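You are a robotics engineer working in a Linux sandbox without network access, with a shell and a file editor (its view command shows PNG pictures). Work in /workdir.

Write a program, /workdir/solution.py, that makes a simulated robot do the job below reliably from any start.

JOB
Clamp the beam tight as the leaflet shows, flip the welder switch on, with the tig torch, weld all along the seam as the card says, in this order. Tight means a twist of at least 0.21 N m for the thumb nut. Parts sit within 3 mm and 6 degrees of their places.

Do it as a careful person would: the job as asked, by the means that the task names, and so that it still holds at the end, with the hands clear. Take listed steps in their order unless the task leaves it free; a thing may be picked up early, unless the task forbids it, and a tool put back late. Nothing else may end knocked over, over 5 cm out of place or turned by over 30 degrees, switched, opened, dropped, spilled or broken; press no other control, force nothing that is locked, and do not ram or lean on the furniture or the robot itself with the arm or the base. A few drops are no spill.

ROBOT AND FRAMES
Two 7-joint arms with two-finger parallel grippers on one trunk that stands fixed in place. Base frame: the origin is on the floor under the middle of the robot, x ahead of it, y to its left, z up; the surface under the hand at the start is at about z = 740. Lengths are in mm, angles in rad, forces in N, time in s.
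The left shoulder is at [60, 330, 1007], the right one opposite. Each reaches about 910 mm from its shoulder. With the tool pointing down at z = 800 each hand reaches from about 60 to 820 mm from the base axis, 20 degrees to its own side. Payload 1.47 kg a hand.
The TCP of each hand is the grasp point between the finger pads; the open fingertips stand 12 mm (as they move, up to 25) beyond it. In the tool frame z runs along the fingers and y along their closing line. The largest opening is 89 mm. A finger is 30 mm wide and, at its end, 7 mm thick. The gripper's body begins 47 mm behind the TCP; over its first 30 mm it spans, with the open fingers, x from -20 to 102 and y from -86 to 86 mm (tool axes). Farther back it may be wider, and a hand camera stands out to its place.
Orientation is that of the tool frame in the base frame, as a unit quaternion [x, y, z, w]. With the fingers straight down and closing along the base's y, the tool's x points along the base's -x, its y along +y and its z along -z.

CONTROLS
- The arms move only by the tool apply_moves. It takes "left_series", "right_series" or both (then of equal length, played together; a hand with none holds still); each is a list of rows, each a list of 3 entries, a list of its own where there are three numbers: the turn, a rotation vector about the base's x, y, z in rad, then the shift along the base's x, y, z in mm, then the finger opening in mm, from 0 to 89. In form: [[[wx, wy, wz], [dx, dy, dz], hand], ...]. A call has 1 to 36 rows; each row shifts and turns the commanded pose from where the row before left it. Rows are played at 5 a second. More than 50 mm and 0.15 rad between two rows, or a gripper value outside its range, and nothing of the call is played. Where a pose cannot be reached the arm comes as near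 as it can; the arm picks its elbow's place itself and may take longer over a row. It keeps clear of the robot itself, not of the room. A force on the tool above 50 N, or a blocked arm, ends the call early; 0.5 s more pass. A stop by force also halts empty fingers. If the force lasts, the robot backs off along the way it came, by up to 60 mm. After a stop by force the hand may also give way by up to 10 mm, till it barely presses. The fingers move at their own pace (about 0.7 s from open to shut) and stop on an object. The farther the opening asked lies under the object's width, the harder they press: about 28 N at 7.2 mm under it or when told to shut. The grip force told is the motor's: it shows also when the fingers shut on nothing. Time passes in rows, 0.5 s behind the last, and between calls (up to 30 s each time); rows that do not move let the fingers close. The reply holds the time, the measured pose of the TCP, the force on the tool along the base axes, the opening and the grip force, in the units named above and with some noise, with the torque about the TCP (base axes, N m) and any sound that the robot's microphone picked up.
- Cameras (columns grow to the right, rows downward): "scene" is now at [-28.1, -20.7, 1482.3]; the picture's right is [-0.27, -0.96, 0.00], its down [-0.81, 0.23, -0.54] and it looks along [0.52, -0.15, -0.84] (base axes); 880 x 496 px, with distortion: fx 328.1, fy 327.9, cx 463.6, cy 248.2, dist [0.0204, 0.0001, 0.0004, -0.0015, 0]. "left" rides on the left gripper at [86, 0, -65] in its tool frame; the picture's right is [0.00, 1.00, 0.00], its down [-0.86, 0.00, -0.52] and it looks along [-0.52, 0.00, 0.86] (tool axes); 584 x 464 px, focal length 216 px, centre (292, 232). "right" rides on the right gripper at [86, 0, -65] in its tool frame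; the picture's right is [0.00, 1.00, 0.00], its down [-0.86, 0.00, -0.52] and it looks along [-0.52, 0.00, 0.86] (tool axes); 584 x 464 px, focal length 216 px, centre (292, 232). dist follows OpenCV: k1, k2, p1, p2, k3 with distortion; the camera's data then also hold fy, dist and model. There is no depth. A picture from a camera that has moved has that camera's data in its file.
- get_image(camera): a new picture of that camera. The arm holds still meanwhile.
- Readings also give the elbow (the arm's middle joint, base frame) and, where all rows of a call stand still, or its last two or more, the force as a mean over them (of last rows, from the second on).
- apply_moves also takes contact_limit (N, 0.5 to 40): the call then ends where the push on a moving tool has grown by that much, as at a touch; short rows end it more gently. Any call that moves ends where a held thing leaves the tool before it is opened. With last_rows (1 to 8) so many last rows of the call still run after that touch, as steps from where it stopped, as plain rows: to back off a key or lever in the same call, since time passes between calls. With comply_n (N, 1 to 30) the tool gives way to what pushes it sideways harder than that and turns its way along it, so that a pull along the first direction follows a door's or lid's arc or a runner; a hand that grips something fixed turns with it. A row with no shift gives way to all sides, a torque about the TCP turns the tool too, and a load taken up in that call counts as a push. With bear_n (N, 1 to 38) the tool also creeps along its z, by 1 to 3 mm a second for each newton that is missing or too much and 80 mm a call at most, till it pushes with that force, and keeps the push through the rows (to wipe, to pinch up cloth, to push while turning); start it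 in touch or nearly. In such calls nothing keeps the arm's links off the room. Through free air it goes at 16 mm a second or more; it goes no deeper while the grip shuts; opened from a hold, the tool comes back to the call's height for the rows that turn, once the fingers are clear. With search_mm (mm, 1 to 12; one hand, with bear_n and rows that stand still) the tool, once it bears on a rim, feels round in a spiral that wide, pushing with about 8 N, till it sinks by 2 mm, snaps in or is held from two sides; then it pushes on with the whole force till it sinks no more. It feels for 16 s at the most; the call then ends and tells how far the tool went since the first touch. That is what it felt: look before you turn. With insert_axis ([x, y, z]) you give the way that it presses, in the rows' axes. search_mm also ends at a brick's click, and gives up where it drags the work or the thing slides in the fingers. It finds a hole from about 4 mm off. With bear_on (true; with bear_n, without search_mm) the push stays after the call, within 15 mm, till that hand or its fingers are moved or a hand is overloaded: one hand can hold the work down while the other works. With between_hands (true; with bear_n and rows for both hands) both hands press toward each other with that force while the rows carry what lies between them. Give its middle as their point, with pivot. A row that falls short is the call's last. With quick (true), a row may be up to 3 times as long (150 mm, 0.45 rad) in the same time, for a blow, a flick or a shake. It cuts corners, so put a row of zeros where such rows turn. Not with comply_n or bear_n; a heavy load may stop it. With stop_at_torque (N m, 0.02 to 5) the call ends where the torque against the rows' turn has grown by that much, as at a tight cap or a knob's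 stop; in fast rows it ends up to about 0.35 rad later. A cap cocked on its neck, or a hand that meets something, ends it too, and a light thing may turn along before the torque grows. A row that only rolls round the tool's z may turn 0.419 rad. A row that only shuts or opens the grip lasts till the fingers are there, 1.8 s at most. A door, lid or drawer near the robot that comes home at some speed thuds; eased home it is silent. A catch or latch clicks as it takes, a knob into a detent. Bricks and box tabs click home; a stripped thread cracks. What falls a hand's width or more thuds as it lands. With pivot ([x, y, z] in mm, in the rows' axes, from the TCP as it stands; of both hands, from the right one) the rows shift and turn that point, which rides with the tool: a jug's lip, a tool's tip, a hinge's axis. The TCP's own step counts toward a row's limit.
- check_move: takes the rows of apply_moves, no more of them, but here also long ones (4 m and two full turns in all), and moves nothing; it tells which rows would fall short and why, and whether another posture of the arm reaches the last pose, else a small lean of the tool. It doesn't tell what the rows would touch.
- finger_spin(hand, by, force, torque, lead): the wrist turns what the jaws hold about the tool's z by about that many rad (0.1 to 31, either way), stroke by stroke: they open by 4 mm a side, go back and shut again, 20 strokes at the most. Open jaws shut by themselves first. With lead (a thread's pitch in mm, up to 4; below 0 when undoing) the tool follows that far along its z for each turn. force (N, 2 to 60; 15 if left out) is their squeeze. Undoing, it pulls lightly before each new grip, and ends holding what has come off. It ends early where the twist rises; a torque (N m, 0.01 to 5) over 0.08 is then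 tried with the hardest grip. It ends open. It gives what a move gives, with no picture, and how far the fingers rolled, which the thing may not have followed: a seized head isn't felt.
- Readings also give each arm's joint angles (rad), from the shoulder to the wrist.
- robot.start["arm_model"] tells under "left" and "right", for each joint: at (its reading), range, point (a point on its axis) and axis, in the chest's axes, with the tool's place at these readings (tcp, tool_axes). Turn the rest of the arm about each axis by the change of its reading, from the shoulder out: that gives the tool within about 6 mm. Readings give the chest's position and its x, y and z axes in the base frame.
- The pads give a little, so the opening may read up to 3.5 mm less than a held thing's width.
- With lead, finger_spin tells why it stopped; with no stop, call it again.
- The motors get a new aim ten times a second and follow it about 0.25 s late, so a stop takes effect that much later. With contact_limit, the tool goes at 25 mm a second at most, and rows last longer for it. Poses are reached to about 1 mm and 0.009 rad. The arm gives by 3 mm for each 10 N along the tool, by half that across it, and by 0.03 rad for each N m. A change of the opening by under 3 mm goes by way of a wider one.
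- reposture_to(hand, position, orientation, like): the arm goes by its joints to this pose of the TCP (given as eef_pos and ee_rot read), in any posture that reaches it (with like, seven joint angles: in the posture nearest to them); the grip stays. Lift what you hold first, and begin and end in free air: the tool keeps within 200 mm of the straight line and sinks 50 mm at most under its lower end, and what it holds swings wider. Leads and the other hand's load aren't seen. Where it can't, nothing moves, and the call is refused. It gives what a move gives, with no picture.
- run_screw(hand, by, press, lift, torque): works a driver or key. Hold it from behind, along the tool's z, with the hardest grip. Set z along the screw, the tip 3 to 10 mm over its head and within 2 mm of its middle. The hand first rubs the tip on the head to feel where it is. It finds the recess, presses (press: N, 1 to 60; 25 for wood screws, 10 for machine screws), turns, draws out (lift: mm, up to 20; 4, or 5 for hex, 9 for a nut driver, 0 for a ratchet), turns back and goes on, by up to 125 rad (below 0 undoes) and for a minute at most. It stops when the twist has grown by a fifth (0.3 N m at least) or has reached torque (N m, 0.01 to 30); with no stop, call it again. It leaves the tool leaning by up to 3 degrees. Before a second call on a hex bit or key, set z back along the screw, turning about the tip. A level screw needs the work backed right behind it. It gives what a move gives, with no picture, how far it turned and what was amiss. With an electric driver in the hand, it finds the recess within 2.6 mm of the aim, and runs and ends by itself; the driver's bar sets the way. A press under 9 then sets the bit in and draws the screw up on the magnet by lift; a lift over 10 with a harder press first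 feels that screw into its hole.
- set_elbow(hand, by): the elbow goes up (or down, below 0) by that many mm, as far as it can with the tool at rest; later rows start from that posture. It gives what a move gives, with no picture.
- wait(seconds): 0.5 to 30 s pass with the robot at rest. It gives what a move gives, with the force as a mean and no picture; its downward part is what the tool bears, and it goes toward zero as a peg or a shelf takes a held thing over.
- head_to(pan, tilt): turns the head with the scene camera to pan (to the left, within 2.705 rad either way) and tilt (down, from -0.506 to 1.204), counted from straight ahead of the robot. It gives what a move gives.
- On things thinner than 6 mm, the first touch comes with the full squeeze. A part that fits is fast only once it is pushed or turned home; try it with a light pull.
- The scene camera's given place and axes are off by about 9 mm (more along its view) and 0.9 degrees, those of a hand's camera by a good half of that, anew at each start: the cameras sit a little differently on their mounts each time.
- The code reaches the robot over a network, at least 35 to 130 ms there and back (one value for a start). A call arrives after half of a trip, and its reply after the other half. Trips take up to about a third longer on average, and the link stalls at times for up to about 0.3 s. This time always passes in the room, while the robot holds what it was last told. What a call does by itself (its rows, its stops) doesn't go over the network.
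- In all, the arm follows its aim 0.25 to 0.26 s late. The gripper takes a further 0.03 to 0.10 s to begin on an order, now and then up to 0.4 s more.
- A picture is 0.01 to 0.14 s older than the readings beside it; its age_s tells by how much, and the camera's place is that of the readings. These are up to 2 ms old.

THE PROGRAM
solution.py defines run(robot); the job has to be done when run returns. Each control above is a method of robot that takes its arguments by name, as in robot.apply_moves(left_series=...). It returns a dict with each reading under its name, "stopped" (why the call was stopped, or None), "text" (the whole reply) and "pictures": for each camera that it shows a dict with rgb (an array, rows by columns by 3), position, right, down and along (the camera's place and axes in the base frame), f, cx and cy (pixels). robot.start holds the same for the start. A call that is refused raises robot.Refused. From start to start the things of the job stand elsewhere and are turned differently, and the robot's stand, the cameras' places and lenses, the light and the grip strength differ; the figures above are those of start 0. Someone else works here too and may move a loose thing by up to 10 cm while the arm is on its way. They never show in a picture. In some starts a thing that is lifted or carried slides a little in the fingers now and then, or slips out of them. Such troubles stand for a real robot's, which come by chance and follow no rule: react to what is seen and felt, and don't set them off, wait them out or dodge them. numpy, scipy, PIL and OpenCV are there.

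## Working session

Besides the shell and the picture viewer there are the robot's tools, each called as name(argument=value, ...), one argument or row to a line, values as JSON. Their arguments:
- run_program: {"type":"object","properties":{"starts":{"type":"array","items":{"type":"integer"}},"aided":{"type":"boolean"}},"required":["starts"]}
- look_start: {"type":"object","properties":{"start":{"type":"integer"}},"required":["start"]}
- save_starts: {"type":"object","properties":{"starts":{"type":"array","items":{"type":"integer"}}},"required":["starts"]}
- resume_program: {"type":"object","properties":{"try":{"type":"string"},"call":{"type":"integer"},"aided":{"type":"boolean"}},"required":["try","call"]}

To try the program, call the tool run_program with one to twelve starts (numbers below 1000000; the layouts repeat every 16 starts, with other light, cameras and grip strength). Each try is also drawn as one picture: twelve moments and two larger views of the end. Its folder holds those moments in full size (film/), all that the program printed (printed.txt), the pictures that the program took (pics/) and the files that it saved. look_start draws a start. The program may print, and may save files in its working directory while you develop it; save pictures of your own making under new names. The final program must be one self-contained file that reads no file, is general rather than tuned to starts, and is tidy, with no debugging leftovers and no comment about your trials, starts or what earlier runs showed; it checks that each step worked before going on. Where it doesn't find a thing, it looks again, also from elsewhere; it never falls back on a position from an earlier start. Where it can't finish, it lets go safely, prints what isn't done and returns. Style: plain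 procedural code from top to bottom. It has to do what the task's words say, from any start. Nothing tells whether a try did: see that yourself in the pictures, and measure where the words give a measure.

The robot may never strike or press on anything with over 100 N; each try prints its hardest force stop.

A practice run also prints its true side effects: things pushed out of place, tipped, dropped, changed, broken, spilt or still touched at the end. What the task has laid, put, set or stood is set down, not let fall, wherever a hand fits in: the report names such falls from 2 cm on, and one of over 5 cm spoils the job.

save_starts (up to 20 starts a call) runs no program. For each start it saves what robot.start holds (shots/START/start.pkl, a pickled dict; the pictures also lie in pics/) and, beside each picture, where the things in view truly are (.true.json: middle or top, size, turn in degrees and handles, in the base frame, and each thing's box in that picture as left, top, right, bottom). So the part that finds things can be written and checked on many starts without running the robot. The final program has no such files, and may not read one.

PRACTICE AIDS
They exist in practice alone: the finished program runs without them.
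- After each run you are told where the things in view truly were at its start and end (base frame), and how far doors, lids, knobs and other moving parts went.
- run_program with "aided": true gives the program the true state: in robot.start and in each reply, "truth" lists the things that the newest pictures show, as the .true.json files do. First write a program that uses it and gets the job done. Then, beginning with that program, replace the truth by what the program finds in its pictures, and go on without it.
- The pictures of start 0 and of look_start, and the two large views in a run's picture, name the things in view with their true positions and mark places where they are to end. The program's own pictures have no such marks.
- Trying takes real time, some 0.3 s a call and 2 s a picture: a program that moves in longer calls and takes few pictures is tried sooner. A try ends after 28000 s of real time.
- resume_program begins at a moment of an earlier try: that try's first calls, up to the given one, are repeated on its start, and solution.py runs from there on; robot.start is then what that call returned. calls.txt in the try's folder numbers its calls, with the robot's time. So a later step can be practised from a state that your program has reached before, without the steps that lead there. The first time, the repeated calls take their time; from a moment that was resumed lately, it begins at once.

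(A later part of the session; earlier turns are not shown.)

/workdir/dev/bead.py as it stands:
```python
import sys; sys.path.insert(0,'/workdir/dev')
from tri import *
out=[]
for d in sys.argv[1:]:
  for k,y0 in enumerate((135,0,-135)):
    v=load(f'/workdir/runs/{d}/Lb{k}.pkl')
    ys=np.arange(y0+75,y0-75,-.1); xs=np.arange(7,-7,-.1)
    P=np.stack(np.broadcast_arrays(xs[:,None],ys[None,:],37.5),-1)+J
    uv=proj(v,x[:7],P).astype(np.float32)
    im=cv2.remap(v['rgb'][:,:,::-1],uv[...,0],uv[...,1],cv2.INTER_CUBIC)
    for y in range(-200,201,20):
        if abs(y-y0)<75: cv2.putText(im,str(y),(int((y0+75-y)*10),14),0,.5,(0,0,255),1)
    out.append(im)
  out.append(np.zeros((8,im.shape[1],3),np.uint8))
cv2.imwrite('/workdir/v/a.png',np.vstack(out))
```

```bash
cd /workdir; grep -v '^grip [04]\|TRUTH\|TEXT' runs/009_start6/printed.txt | cut -c1-150 | head -16; python3 dev/bead.py 009_start6
```

```text
grep: runs/009_start6/printed.txt: No such file or directory
Traceback (most recent call last):
  File "/workdir/dev/bead.py", line 6, in <module>
    v=load(f'/workdir/runs/{d}/Lb{k}.pkl')
  File "/workdir/dev/survey.py", line 10, in load
    p,r,t=pickle.load(open(n,'rb')); h='right' if n.split('/')[-1][0]=='R' else 'left'
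                      ~~~~^^^^^^^^
FileNotFoundError: [Errno 2] No such file or directory: '/workdir/runs/009_start6/Lb0.pkl'
```

View /workdir/v/a.png

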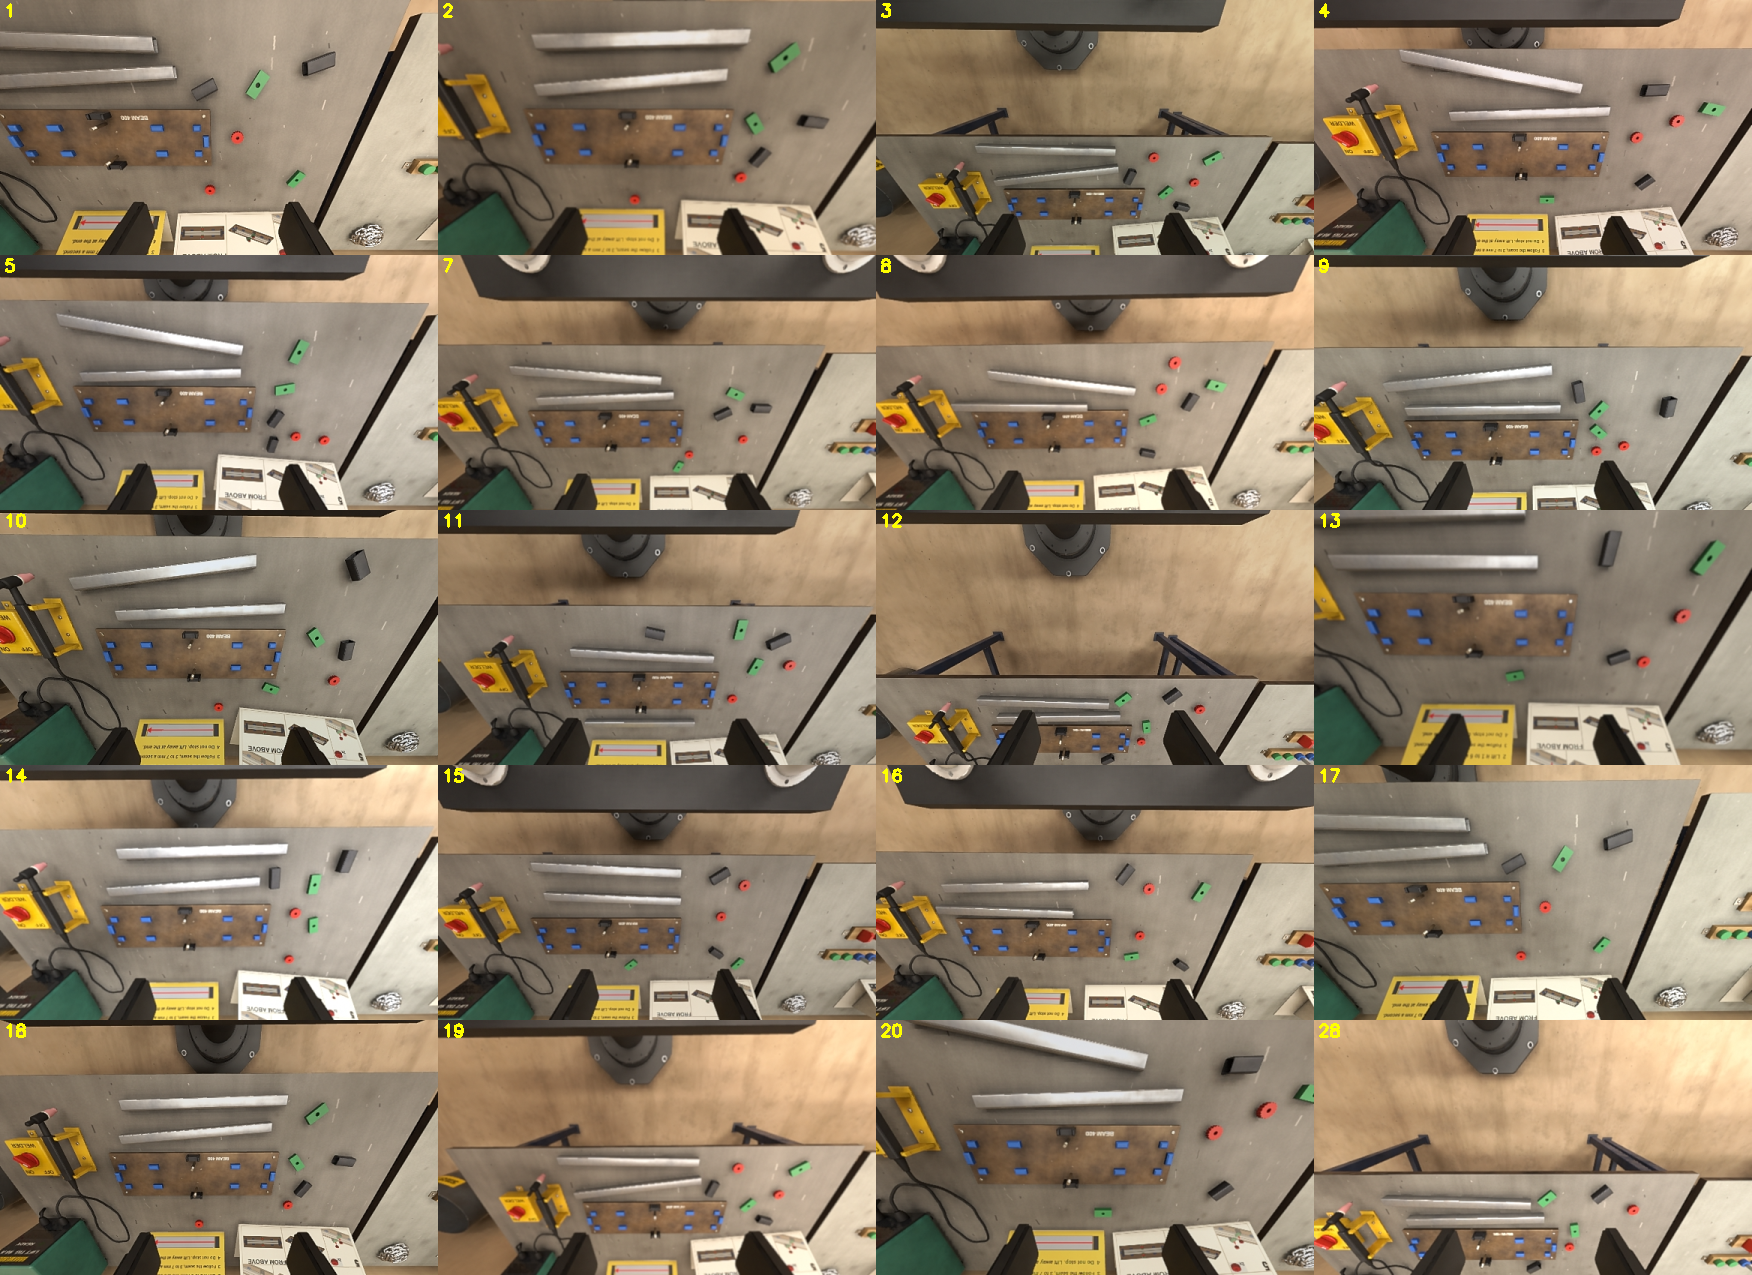

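```bash
cd /workdir && ls -d runs/*/ && grep -v '^grip [04]\|TRUTH\|TEXT' runs/010_start6/printed.txt | head -30 | cut -c1-250; python3 dev/bead.py 010_start6; ls runs/010_start6
```

```text
runs/002_start6/
runs/003_start6/
runs/004_start6/
runs/005_start6/
runs/006_start6/
runs/007_start6/
runs/008_start6/
runs/010_start6/
model given True
pace 4.5
pace 4.699999999999932
pace 1.0
grip False [0.05, -0.03, 0.01] [1.2, 0.1, 0.6] nut [138.0] hand -90.0 28.2 27.7
0.21 True [0.03, 0.01, -0.21] [0.2, -0.6, -0.5] nut [137.0] hand -90.3 27.6 27.9
wait False [-0.06, -0.04, -0.05] [-0.1, -0.4, -0.5] nut [137.0] hand -90.3 27.6 28.0
0.3 True [-0.05, 0.01, -0.23] [1.0, 0.3, 0.5] nut [135.0] hand -91.0 27.5 27.8
wait False [-0.04, 0.12, -0.12] [-0.8, 0.0, 1.1] nut [135.0] hand -91.0 27.5 28.5
0.4 True [0.01, 0.0, -0.26] [0.7, 0.4, -0.3] nut [133.0] hand -92.7 27.6 28.0
wait False [0.01, -0.12, -0.05] [1.5, -0.3, -0.4] nut [133.0] hand -92.7 27.6 28.8
0.5 True [-0.14, 0.05, 0.08] [0.3, 1.1, -0.1] nut [129.0] hand -99.8 28.0 28.4
wait False [-0.05, 0.08, -0.02] [0.7, -0.2, -0.4] nut [129.0] hand -99.8 28.0 28.0
undo False [0.01, 0.05, -0.02] [0.0, 2.4, 0.5] nut [-179.0] hand -42.4 27.7 27.9
[ 0.49552039 -0.27070402 -0.82533561] [ 0.72430014 -0.39568697  0.56464247] [503.89080087 -18.30143677 821.8207534 ]
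grip False [-0.02, 0.02, 0.01] [0.4, 1.7, 0.5] nut [-179.0] hand -118.5 28.5 27.6
0.1 True [0.01, 0.04, -0.03] [-0.3, 1.1, -1.1] nut [163.0] hand -136.9 28.5 27.4
0.15 True [-0.09, 0.02, -0.15] [3.1, 1.5, -0.8] nut [154.0] hand -128.3 27.9 27.6
0.21 True [0.05, -0.05, -0.1] [0.0, 0.6, 1.7] nut [150.0] hand -123.9 28.2 28.0
0.3 True [-0.08, 0.15, 0.05] [-0.7, 0.1, -0.3] nut [142.0] hand -142.1 27.9 27.6
0.4 True [-0.05, 0.04, -0.06] [0.3, 0.0, -0.8] nut [135.0] hand -126.1 28.1 28.1
grip 89 -> 88.8 0.1 F [-0.8, 0.5, 0.2] T [0.01, -0.01, 0.0] p [465.4 310.1 910.5] t 600.8
model given False
  F [-0.4, 0.1, -2.0] T [0.01, -0.01, 0.05] w 20.1 [ 465.4 -219.7  889.7] []
  F [-0.1, -0.1, -2.4] T [-0.01, -0.02, 0.01] w 20.1 [465.7  71.7 890.4] []
  fine 0 [ 0.2  0.4 -0.1] [ 0.001  0.001 -0.   ]
[465.6  71.4 849.1] [465.   71.5 850.5]
PACED 69.89999999999998 [] [ 472.1 -331.1  880.7]
La.pkl
Lb0.pkl
Lb1.pkl
Lb2.pkl
Ltilt.pkl
calls.txt
film
film.png
pics
printed.txt
sc.pkl
solution.py
```

```bash
cd /workdir && cat solution.py | cut -c1-220 | tail -90; echo ------; cat dev/xlib.py | cut -c1-200; echo -----; cat dev/weldpre.py | cut -c1-200
```

```text
    for w,d,g in rows:
        S['cmd'][h]=[S['cmd'][h][0]+np.array(d),Rv(w)@S['cmd'][h][1]]
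    if extra(r): print('   TEXT',r['time'],[e[:200].replace('the force on the tool changed by as much as was asked','CONTACT').split('; the commanded')[0] for e in extra(r)])
    if r['stopped'] or 'out of reach' in r['text'] or 'bear_n' in k or 'comply_n' in k: sync(h)
    return r
def rows_to(h,p,R,step=45):
    d=np.array(p,float)-S['cmd'][h][0]
    w=np.zeros(3) if R is None else logR(R@S['cmd'][h][1].T)
    n=max(1,math.ceil(np.linalg.norm(d)/step),math.ceil(np.linalg.norm(w)/.14))
    return [[list(w/n),list(d/n),S['g'][h]]]*n
def go(h,p,R=None,g=None,step=45,**k):
    if g is not None: S['g'][h]=g
    rows=rows_to(h,p,R,step)
    for i in range(0,len(rows),36):
        r=play(h,rows[i:i+36],**k)
        if r['stopped'] or 'out of reach' in r['text']: break
    if 0: print('go',h,np.round(p,1),'err',np.round(pos(h)-p,1),np.round(logR(rot(h)@S['cmd'][h][1].T),3),'t',r['time'],'F',r[h+'_wrist_force'],'w',r[h+'_grip_width'],'q',np.round(joints(h),2))
    return r
def grip(h,g,n=3):
    S['g'][h]=g; r=play(h,[[[0,0,0],[0,0,0],g]]*n)
    print('grip',g,'->',r[h+'_grip_width'],r[h+'_grip_force'],'F',r[h+'_wrist_force'],'T',r[h+'_wrist_torque'],'p',pos(h),'t',r['time'])
    return r
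def snap(cam,name):
    r=S['robot'].get_image(camera=cam)
    p=r['pictures'][cam]
    pickle.dump((p,{k:v for k,v in S['r'].items() if k!='pictures'},r.get('truth')),open(name+'.pkl','wb'))
    return r
def camtcp(c,R): return np.array(c)-R@np.array([86,0,-65.])
def ext(w): return 12+55*(math.cos(math.asin((w/2-9)/55))-math.cos(.70))
def fine(h,p,R,tol=.3):
    for i in range(4):
        e=np.array(p)-pos(h); w=logR(R@rot(h).T)
        if np.linalg.norm(e[:2])<tol and abs(e[2])<2*tol and np.linalg.norm(w)<.004: break
        play(h,[[list(w),list(e),S['g'][h]]])
    print('  fine',i,np.round(pos(h)-p,1),np.round(logR(R@rot(h).T),3))
def ft(h,s=0.5):
    r=S['robot'].wait(seconds=s); S['r']=r
    print('  F',r[h+'_wrist_force'],'T',r[h+'_wrist_torque'],'w',r[h+'_grip_width'],pos(h),extra(r))
def tr(name,near=None):
    for t in S['r']['truth']:
        if t['name']==name and (near is None or np.linalg.norm(np.array(t['centre'])[:2]-near[:2])<60): print('  TRUTH',{k:v for k,v in t.items() if k not in('size','box')})
def tool(yaw,pit=0): return Rz(yaw)@Ry(pit)@DOWN
def near(a,b): return a+np.pi*round((b-a)/np.pi)
MODEL={'left': {'at': [0.67823, -0.28484, -0.04363, 1.97484, -0.01222, 1.45124, -2.50333], 'range': [[-3.05433, 3.05433], [-2.02458, 2.05949], [-3.05433, 3.05433], [-0.05236, 3.15905], [-3.05433, 3.05433], [-1.65806, 3.1
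def pre(robot,look=True):
    global J,U,pi,Z,TIP
    init(robot)
    J=np.array([465,-20,740.]); U=np.array([0,0,1.]); pi=np.pi; Z=[0,0,0]; h='right'
    TIP=np.array([-107.5,0,73.5]); R=tool(pi/2)
    go(h,J+[0,-200,150],R,step=30); ft(h)
    p=J+[0,199,37]-R@TIP
    go(h,p+40*U,R,step=30); ft(h); go(h,p+8*U,R); fine(h,p+8*U,R,.5); tr('tig torch')
    if look:
        snap('right','Rw0'); snap('left','Lw0')
        go('left',J+[-60,290,110],tool(-.9)); snap('left','Lw1')
        go('left',J+[-90,230,100],tool(-.3)); snap('left','Lw2')
    go('left',J+[-90,400,200],tool(-pi/2))
    play(h,[[Z,[0,0,-.5],0]]*30,contact_limit=1.5); print(pos(h),p); tr('tig torch')
def post():
    h='right'; go(h,pos(h)+60*U,None); tr('tig torch'); go(h,J+[-78,-325,170],tool(pi),step=30); snap('scene','sc')
    for k,y in enumerate((130,0,-130)):
        (rep if k==0 else go)('left',J+[-50,y,100],tool(pi)); snap('left',f'Lb{k}')

def paced(rr,step=49.9,**k):
    h='right'
    ll=[[Z,Z,89]]+[[Z,[0,0,step*(1 if i%4<2 else -1)],89] for i in range(len(rr)-2)]+[[Z,Z,89]]
    t=S['r']['time']
    r=S['robot'].apply_moves(right_series=rr,left_series=ll,contact_limit=8,**k); S['r']=r; sync(h); sync('left'); print('PACED',r['time']-t,extra(r),pos(h))
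def run(robot):
    init(robot); J=np.array([465,-20,740.]); h='left'; U=np.array([0,0,1.]); pi=np.pi; Z=[0,0,0]
    def yaw(p): return [t['yaw'] for t in S['r']['truth'] if t['name']=='thumb nut' and abs(t['centre'][0]-p[0])<30]
    def show(tag,r,p): print(tag,bool(r['stopped']),r[h+'_wrist_torque'],r[h+'_wrist_force'],'nut',yaw(p),'hand',round(np.degrees(np.arctan2(*rot(h)[1::-1,1])),1),r[h+'_grip_width'],r[h+'_grip_force'])
    for rows in ([[Z,[0,0,49.9],89],[Z,[0,0,-49.9],89]],[[[0,0,.149],[0,0,49.9],89],[[0,0,-.149],[0,0,-49.9],89]],[[[0,0,.4],Z,89],[[0,0,-.4],Z,89]]):
        t=S['r']['time']; r=play(h,rows,contact_limit=8); print('pace',r['time']-t)
    p=J+[42,0,51+3+ext(29)]; R=tool(pi)
    rep(h,p+70*U,R); go(h,p+30*U,R,g=42); snap(h,'La'); go(h,p,R,step=10); show('grip',grip(h,0,1),p)
    for tq in (.21,.3,.4,.5):
        r=play(h,[[[0,0,-.04],Z,0]]*8,stop_at_torque=tq); show(tq,r,p); show('wait',robot.wait(seconds=.5),p); grip(h,40,1); sync(h); grip(h,0,1)
    r=play(h,[[[0,0,.1],Z,0]]*10); show('undo',r,p)
    grip(h,42,1); go(h,p+40*U,R)
    b=-.6; R=Rz(pi-.5)@Ry(-b)@DOWN
    corner=np.array([-15,0,ext(29)]); nut=J+[42,0,51]; p=nut+2*U-R@corner+Rz(pi-.5)@np.array([2,0,0]); print(R[:,2],R[:,0],p)
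    go(h,p+40*U,R); go(h,p,R,step=8,contact_limit=5); show('grip',grip(h,0,1),nut); snap(h,'Ltilt')
    for tq in (.1,.15,.21,.3,.4):
        r=play(h,[[[0,0,-.04],Z,0]]*20,stop_at_torque=tq,pivot=list(nut-pos(h))); sync(h); show(tq,r,nut); grip(h,40,1); sync(h); go(h,p,R); grip(h,0,1)
    grip(h,42,1); go(h,p+70*U,R); rep(h,J+[0,330,170],tool(-pi/2)); grip(h,89,1)
    robot.start=S['r']
    pre(robot,False); h='right'
    paced([[Z,[0,0,855.5-pos(h)[2]],0]]+[[Z,[6/34,-400/34,0],0]]*34+[[Z,[0,0,25],0]])
    post()
------
import numpy as np, cv2, pickle, math, time
from scipy.spatial.transform import Rotation as Rot
S={}
DOWN=np.diag([-1.,1,-1])
def Rv(w): return cv2.Rodrigues(np.asarray(w,float))[0]
def Rz(a): return Rv([0,0,a])
def Ry(a): return Rv([0,a,0])
def Rx(a): return Rv([a,0,0])
def logR(R): return Rot.from_matrix(R).as_rotvec()
def init(robot):
    S['robot']=robot; S['r']=robot.start; S['g']={h:(89 if robot.start[h+'_grip_force']<3 else 0) for h in('left','right')}
    S['cmd']={h:[pos(h),rot(h)] for h in('left','right')}
    S['model']=robot.start.get('arm_model') or MODEL; print('model given', 'arm_model' in robot.start)
def pos(h): return np.array(S['r'][h+'_eef_pos'],float)
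def rot(h): return Rot.from_quat(S['r'][h+'_ee_rot']).as_matrix()
def joints(h): return np.array(S['r'][h+'_joint angles'])
def extra(r): return [l for l in r['text'].split('\n') if not l.startswith(('left_','right_','chest','head','time','left joints','right joints'))]
def fk(h,q):
    m=S['model'][h]; R=np.eye(3); t=np.array([0,0,1007.]); P=[];A=[]
    for i in range(7):
        a=np.array(m['axis'][i]); p=np.array(m['point'][i])
        P.append(R@p+t); A.append(R@a)
        Ri=Rv(a*(q[i]-m['at'][i])); t=t+R@(p-Ri@p); R=R@Ri
    return R@np.array(m['tcp'])+t, R@np.array(m['tool_axes']).T, np.array(P), np.array(A)
def ik(h,p,R,q0,fix=None):
    q=np.array(q0,float); lim=np.array(S['model'][h]['range'])
    for it in range(60):
        t,Rt,P,A=fk(h,q)
        e=np.r_[(p-t)/300,logR(R@Rt.T)]
        if np.linalg.norm(e)<1e-4: break
        J=np.r_[np.cross(A,t-P).T/300,A.T]
        if fix is not None: J[:,fix]=0
        d=J.T@np.linalg.solve(J@J.T+1e-3*np.eye(6),e)
        q+=d*min(1,.4/np.abs(d).max())
    q=(q+np.pi)%(2*np.pi)-np.pi
    return q, np.linalg.norm(e)<1e-3 and (q>lim[:,0]).all() and (q<lim[:,1]).all()
def natural(h,p,R):
    sg=-1 if h=='left' else 1
    az=math.atan2(p[1]+sg*330,p[0]-60)
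    return ik(h,np.array(p,float),R,[sg*az,0.2,0,1.2,0,1.0,0],fix=2)
def sync(h): S['cmd'][h]=[pos(h),rot(h)]
def rep(h,p,R,q=None):
    if q is None:
        q,ok=natural(h,p,R)
        if not ok: print('no ik',q)
    try:
        r=S['robot'].reposture_to(hand=h,position=[float(x) for x in p],orientation=list(Rot.from_matrix(R).as_quat()),like=list(q))
    except S['robot'].Refused as e:
        print('REFUSED',e); return None
    S['r']=r; S['cmd'][h]=[np.array(p,float),R]
    if 0: print('rep',h,np.round(p,1),'err',np.round(pos(h)-p,1),np.round(logR(rot(h)@R.T),3),'t',r['time'],'like',np.round(q,2),'got',np.round(joints(h),2),extra(r))
    return r
def play(h,rows,**k):
    r=S['robot'].apply_moves(**{h+'_series':rows},**k); S['r']=r
    for w,d,g in rows:
        S['cmd'][h]=[S['cmd'][h][0]+np.array(d),Rv(w)@S['cmd'][h][1]]
    if extra(r): print('   TEXT',r['time'],[e[:200].replace('the force on the tool changed by as much as was asked','CONTACT').split('; the commanded')[0] for e in extra(r)])
    if r['stopped'] or 'out of reach' in r['text'] or 'bear_n' in k or 'comply_n' in k: sync(h)
    return r
def rows_to(h,p,R,step=45):
    d=np.array(p,float)-S['cmd'][h][0]
    w=np.zeros(3) if R is None else logR(R@S['cmd'][h][1].T)
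    n=max(1,math.ceil(np.linalg.norm(d)/step),math.ceil(np.linalg.norm(w)/.14))
    return [[list(w/n),list(d/n),S['g'][h]]]*n
def go(h,p,R=None,g=None,step=45,**k):
    if g is not None: S['g'][h]=g
    rows=rows_to(h,p,R,step)
    for i in range(0,len(rows),36):
        r=play(h,rows[i:i+36],**k)
        if r['stopped'] or 'out of reach' in r['text']: break
    if 0: print('go',h,np.round(p,1),'err',np.round(pos(h)-p,1),np.round(logR(rot(h)@S['cmd'][h][1].T),3),'t',r['time'],'F',r[h+'_wrist_force'],'w',r[h+'_grip_width'],'q',np.round(joints(h),2))
    return r
def grip(h,g,n=3):
    S['g'][h]=g; r=play(h,[[[0,0,0],[0,0,0],g]]*n)
    print('grip',g,'->',r[h+'_grip_width'],r[h+'_grip_force'],'F',r[h+'_wrist_force'],'T',r[h+'_wrist_torque'],'p',pos(h),'t',r['time'])
    return r
def snap(cam,name):
    r=S['robot'].get_image(camera=cam)
    p=r['pictures'][cam]
    pickle.dump((p,{k:v for k,v in S['r'].items() if k!='pictures'},r.get('truth')),open(name+'.pkl','wb'))
    return r
def camtcp(c,R): return np.array(c)-R@np.array([86,0,-65.])
def ext(w): return 12+55*(math.cos(math.asin((w/2-9)/55))-math.cos(.70))
def fine(h,p,R,tol=.3):
    for i in range(4):
        e=np.array(p)-pos(h); w=logR(R@rot(h).T)
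        if np.linalg.norm(e[:2])<tol and abs(e[2])<2*tol and np.linalg.norm(w)<.004: break
        play(h,[[list(w),list(e),S['g'][h]]])
    print('  fine',i,np.round(pos(h)-p,1),np.round(logR(R@rot(h).T),3))
def ft(h,s=0.5):
    r=S['robot'].wait(seconds=s); S['r']=r
    print('  F',r[h+'_wrist_force'],'T',r[h+'_wrist_torque'],'w',r[h+'_grip_width'],pos(h),extra(r))
def tr(name,near=None):
    for t in S['r']['truth']:
        if t['name']==name and (near is None or np.linalg.norm(np.array(t['centre'])[:2]-near[:2])<60): print('  TRUTH',{k:v for k,v in t.items() if k not in('size','box')})
def tool(yaw,pit=0): return Rz(yaw)@Ry(pit)@DOWN
def near(a,b): return a+np.pi*round((b-a)/np.pi)
MODEL={'left': {'at': [0.67823, -0.28484, -0.04363, 1.97484, -0.01222, 1.45124, -2.50333], 'range': [[-3.05433, 3.05433], [-2.02458, 2.05949], [-3.05433, 3.05433], [-0.05236, 3.15905], [-3.05433, 3.05
-----
def pre(robot,look=True):
    global J,U,pi,Z,TIP
    init(robot)
    J=np.array([465,-20,740.]); U=np.array([0,0,1.]); pi=np.pi; Z=[0,0,0]; h='right'
    TIP=np.array([-107.5,0,73.5]); R=tool(pi/2)
    go(h,J+[0,-200,150],R,step=30); ft(h)
    p=J+[0,199,37]-R@TIP
    go(h,p+40*U,R,step=30); ft(h); go(h,p+8*U,R); fine(h,p+8*U,R,.5); tr('tig torch')
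    if look:
        snap('right','Rw0'); snap('left','Lw0')
        go('left',J+[-60,290,110],tool(-.9)); snap('left','Lw1')
        go('left',J+[-90,230,100],tool(-.3)); snap('left','Lw2')
    go('left',J+[-90,400,200],tool(-pi/2))
    play(h,[[Z,[0,0,-.5],0]]*30,contact_limit=1.5); print(pos(h),p); tr('tig torch')
def post():
    h='right'; go(h,pos(h)+60*U,None); tr('tig torch'); go(h,J+[-78,-325,170],tool(pi),step=30); snap('scene','sc')
    for k,y in enumerate((130,0,-130)):
        (rep if k==0 else go)('left',J+[-50,y,100],tool(pi)); snap('left',f'Lb{k}')

def paced(rr,step=49.9,**k):
    h='right'
    ll=[[Z,Z,89]]+[[Z,[0,0,step*(1 if i%4<2 else -1)],89] for i in range(len(rr)-2)]+[[Z,Z,89]]
    t=S['r']['time']
    r=S['robot'].apply_moves(right_series=rr,left_series=ll,contact_limit=8,**k); S['r']=r; sync(h); sync('left'); print('PACED',r['time']-t,extra(r),pos(h))
```

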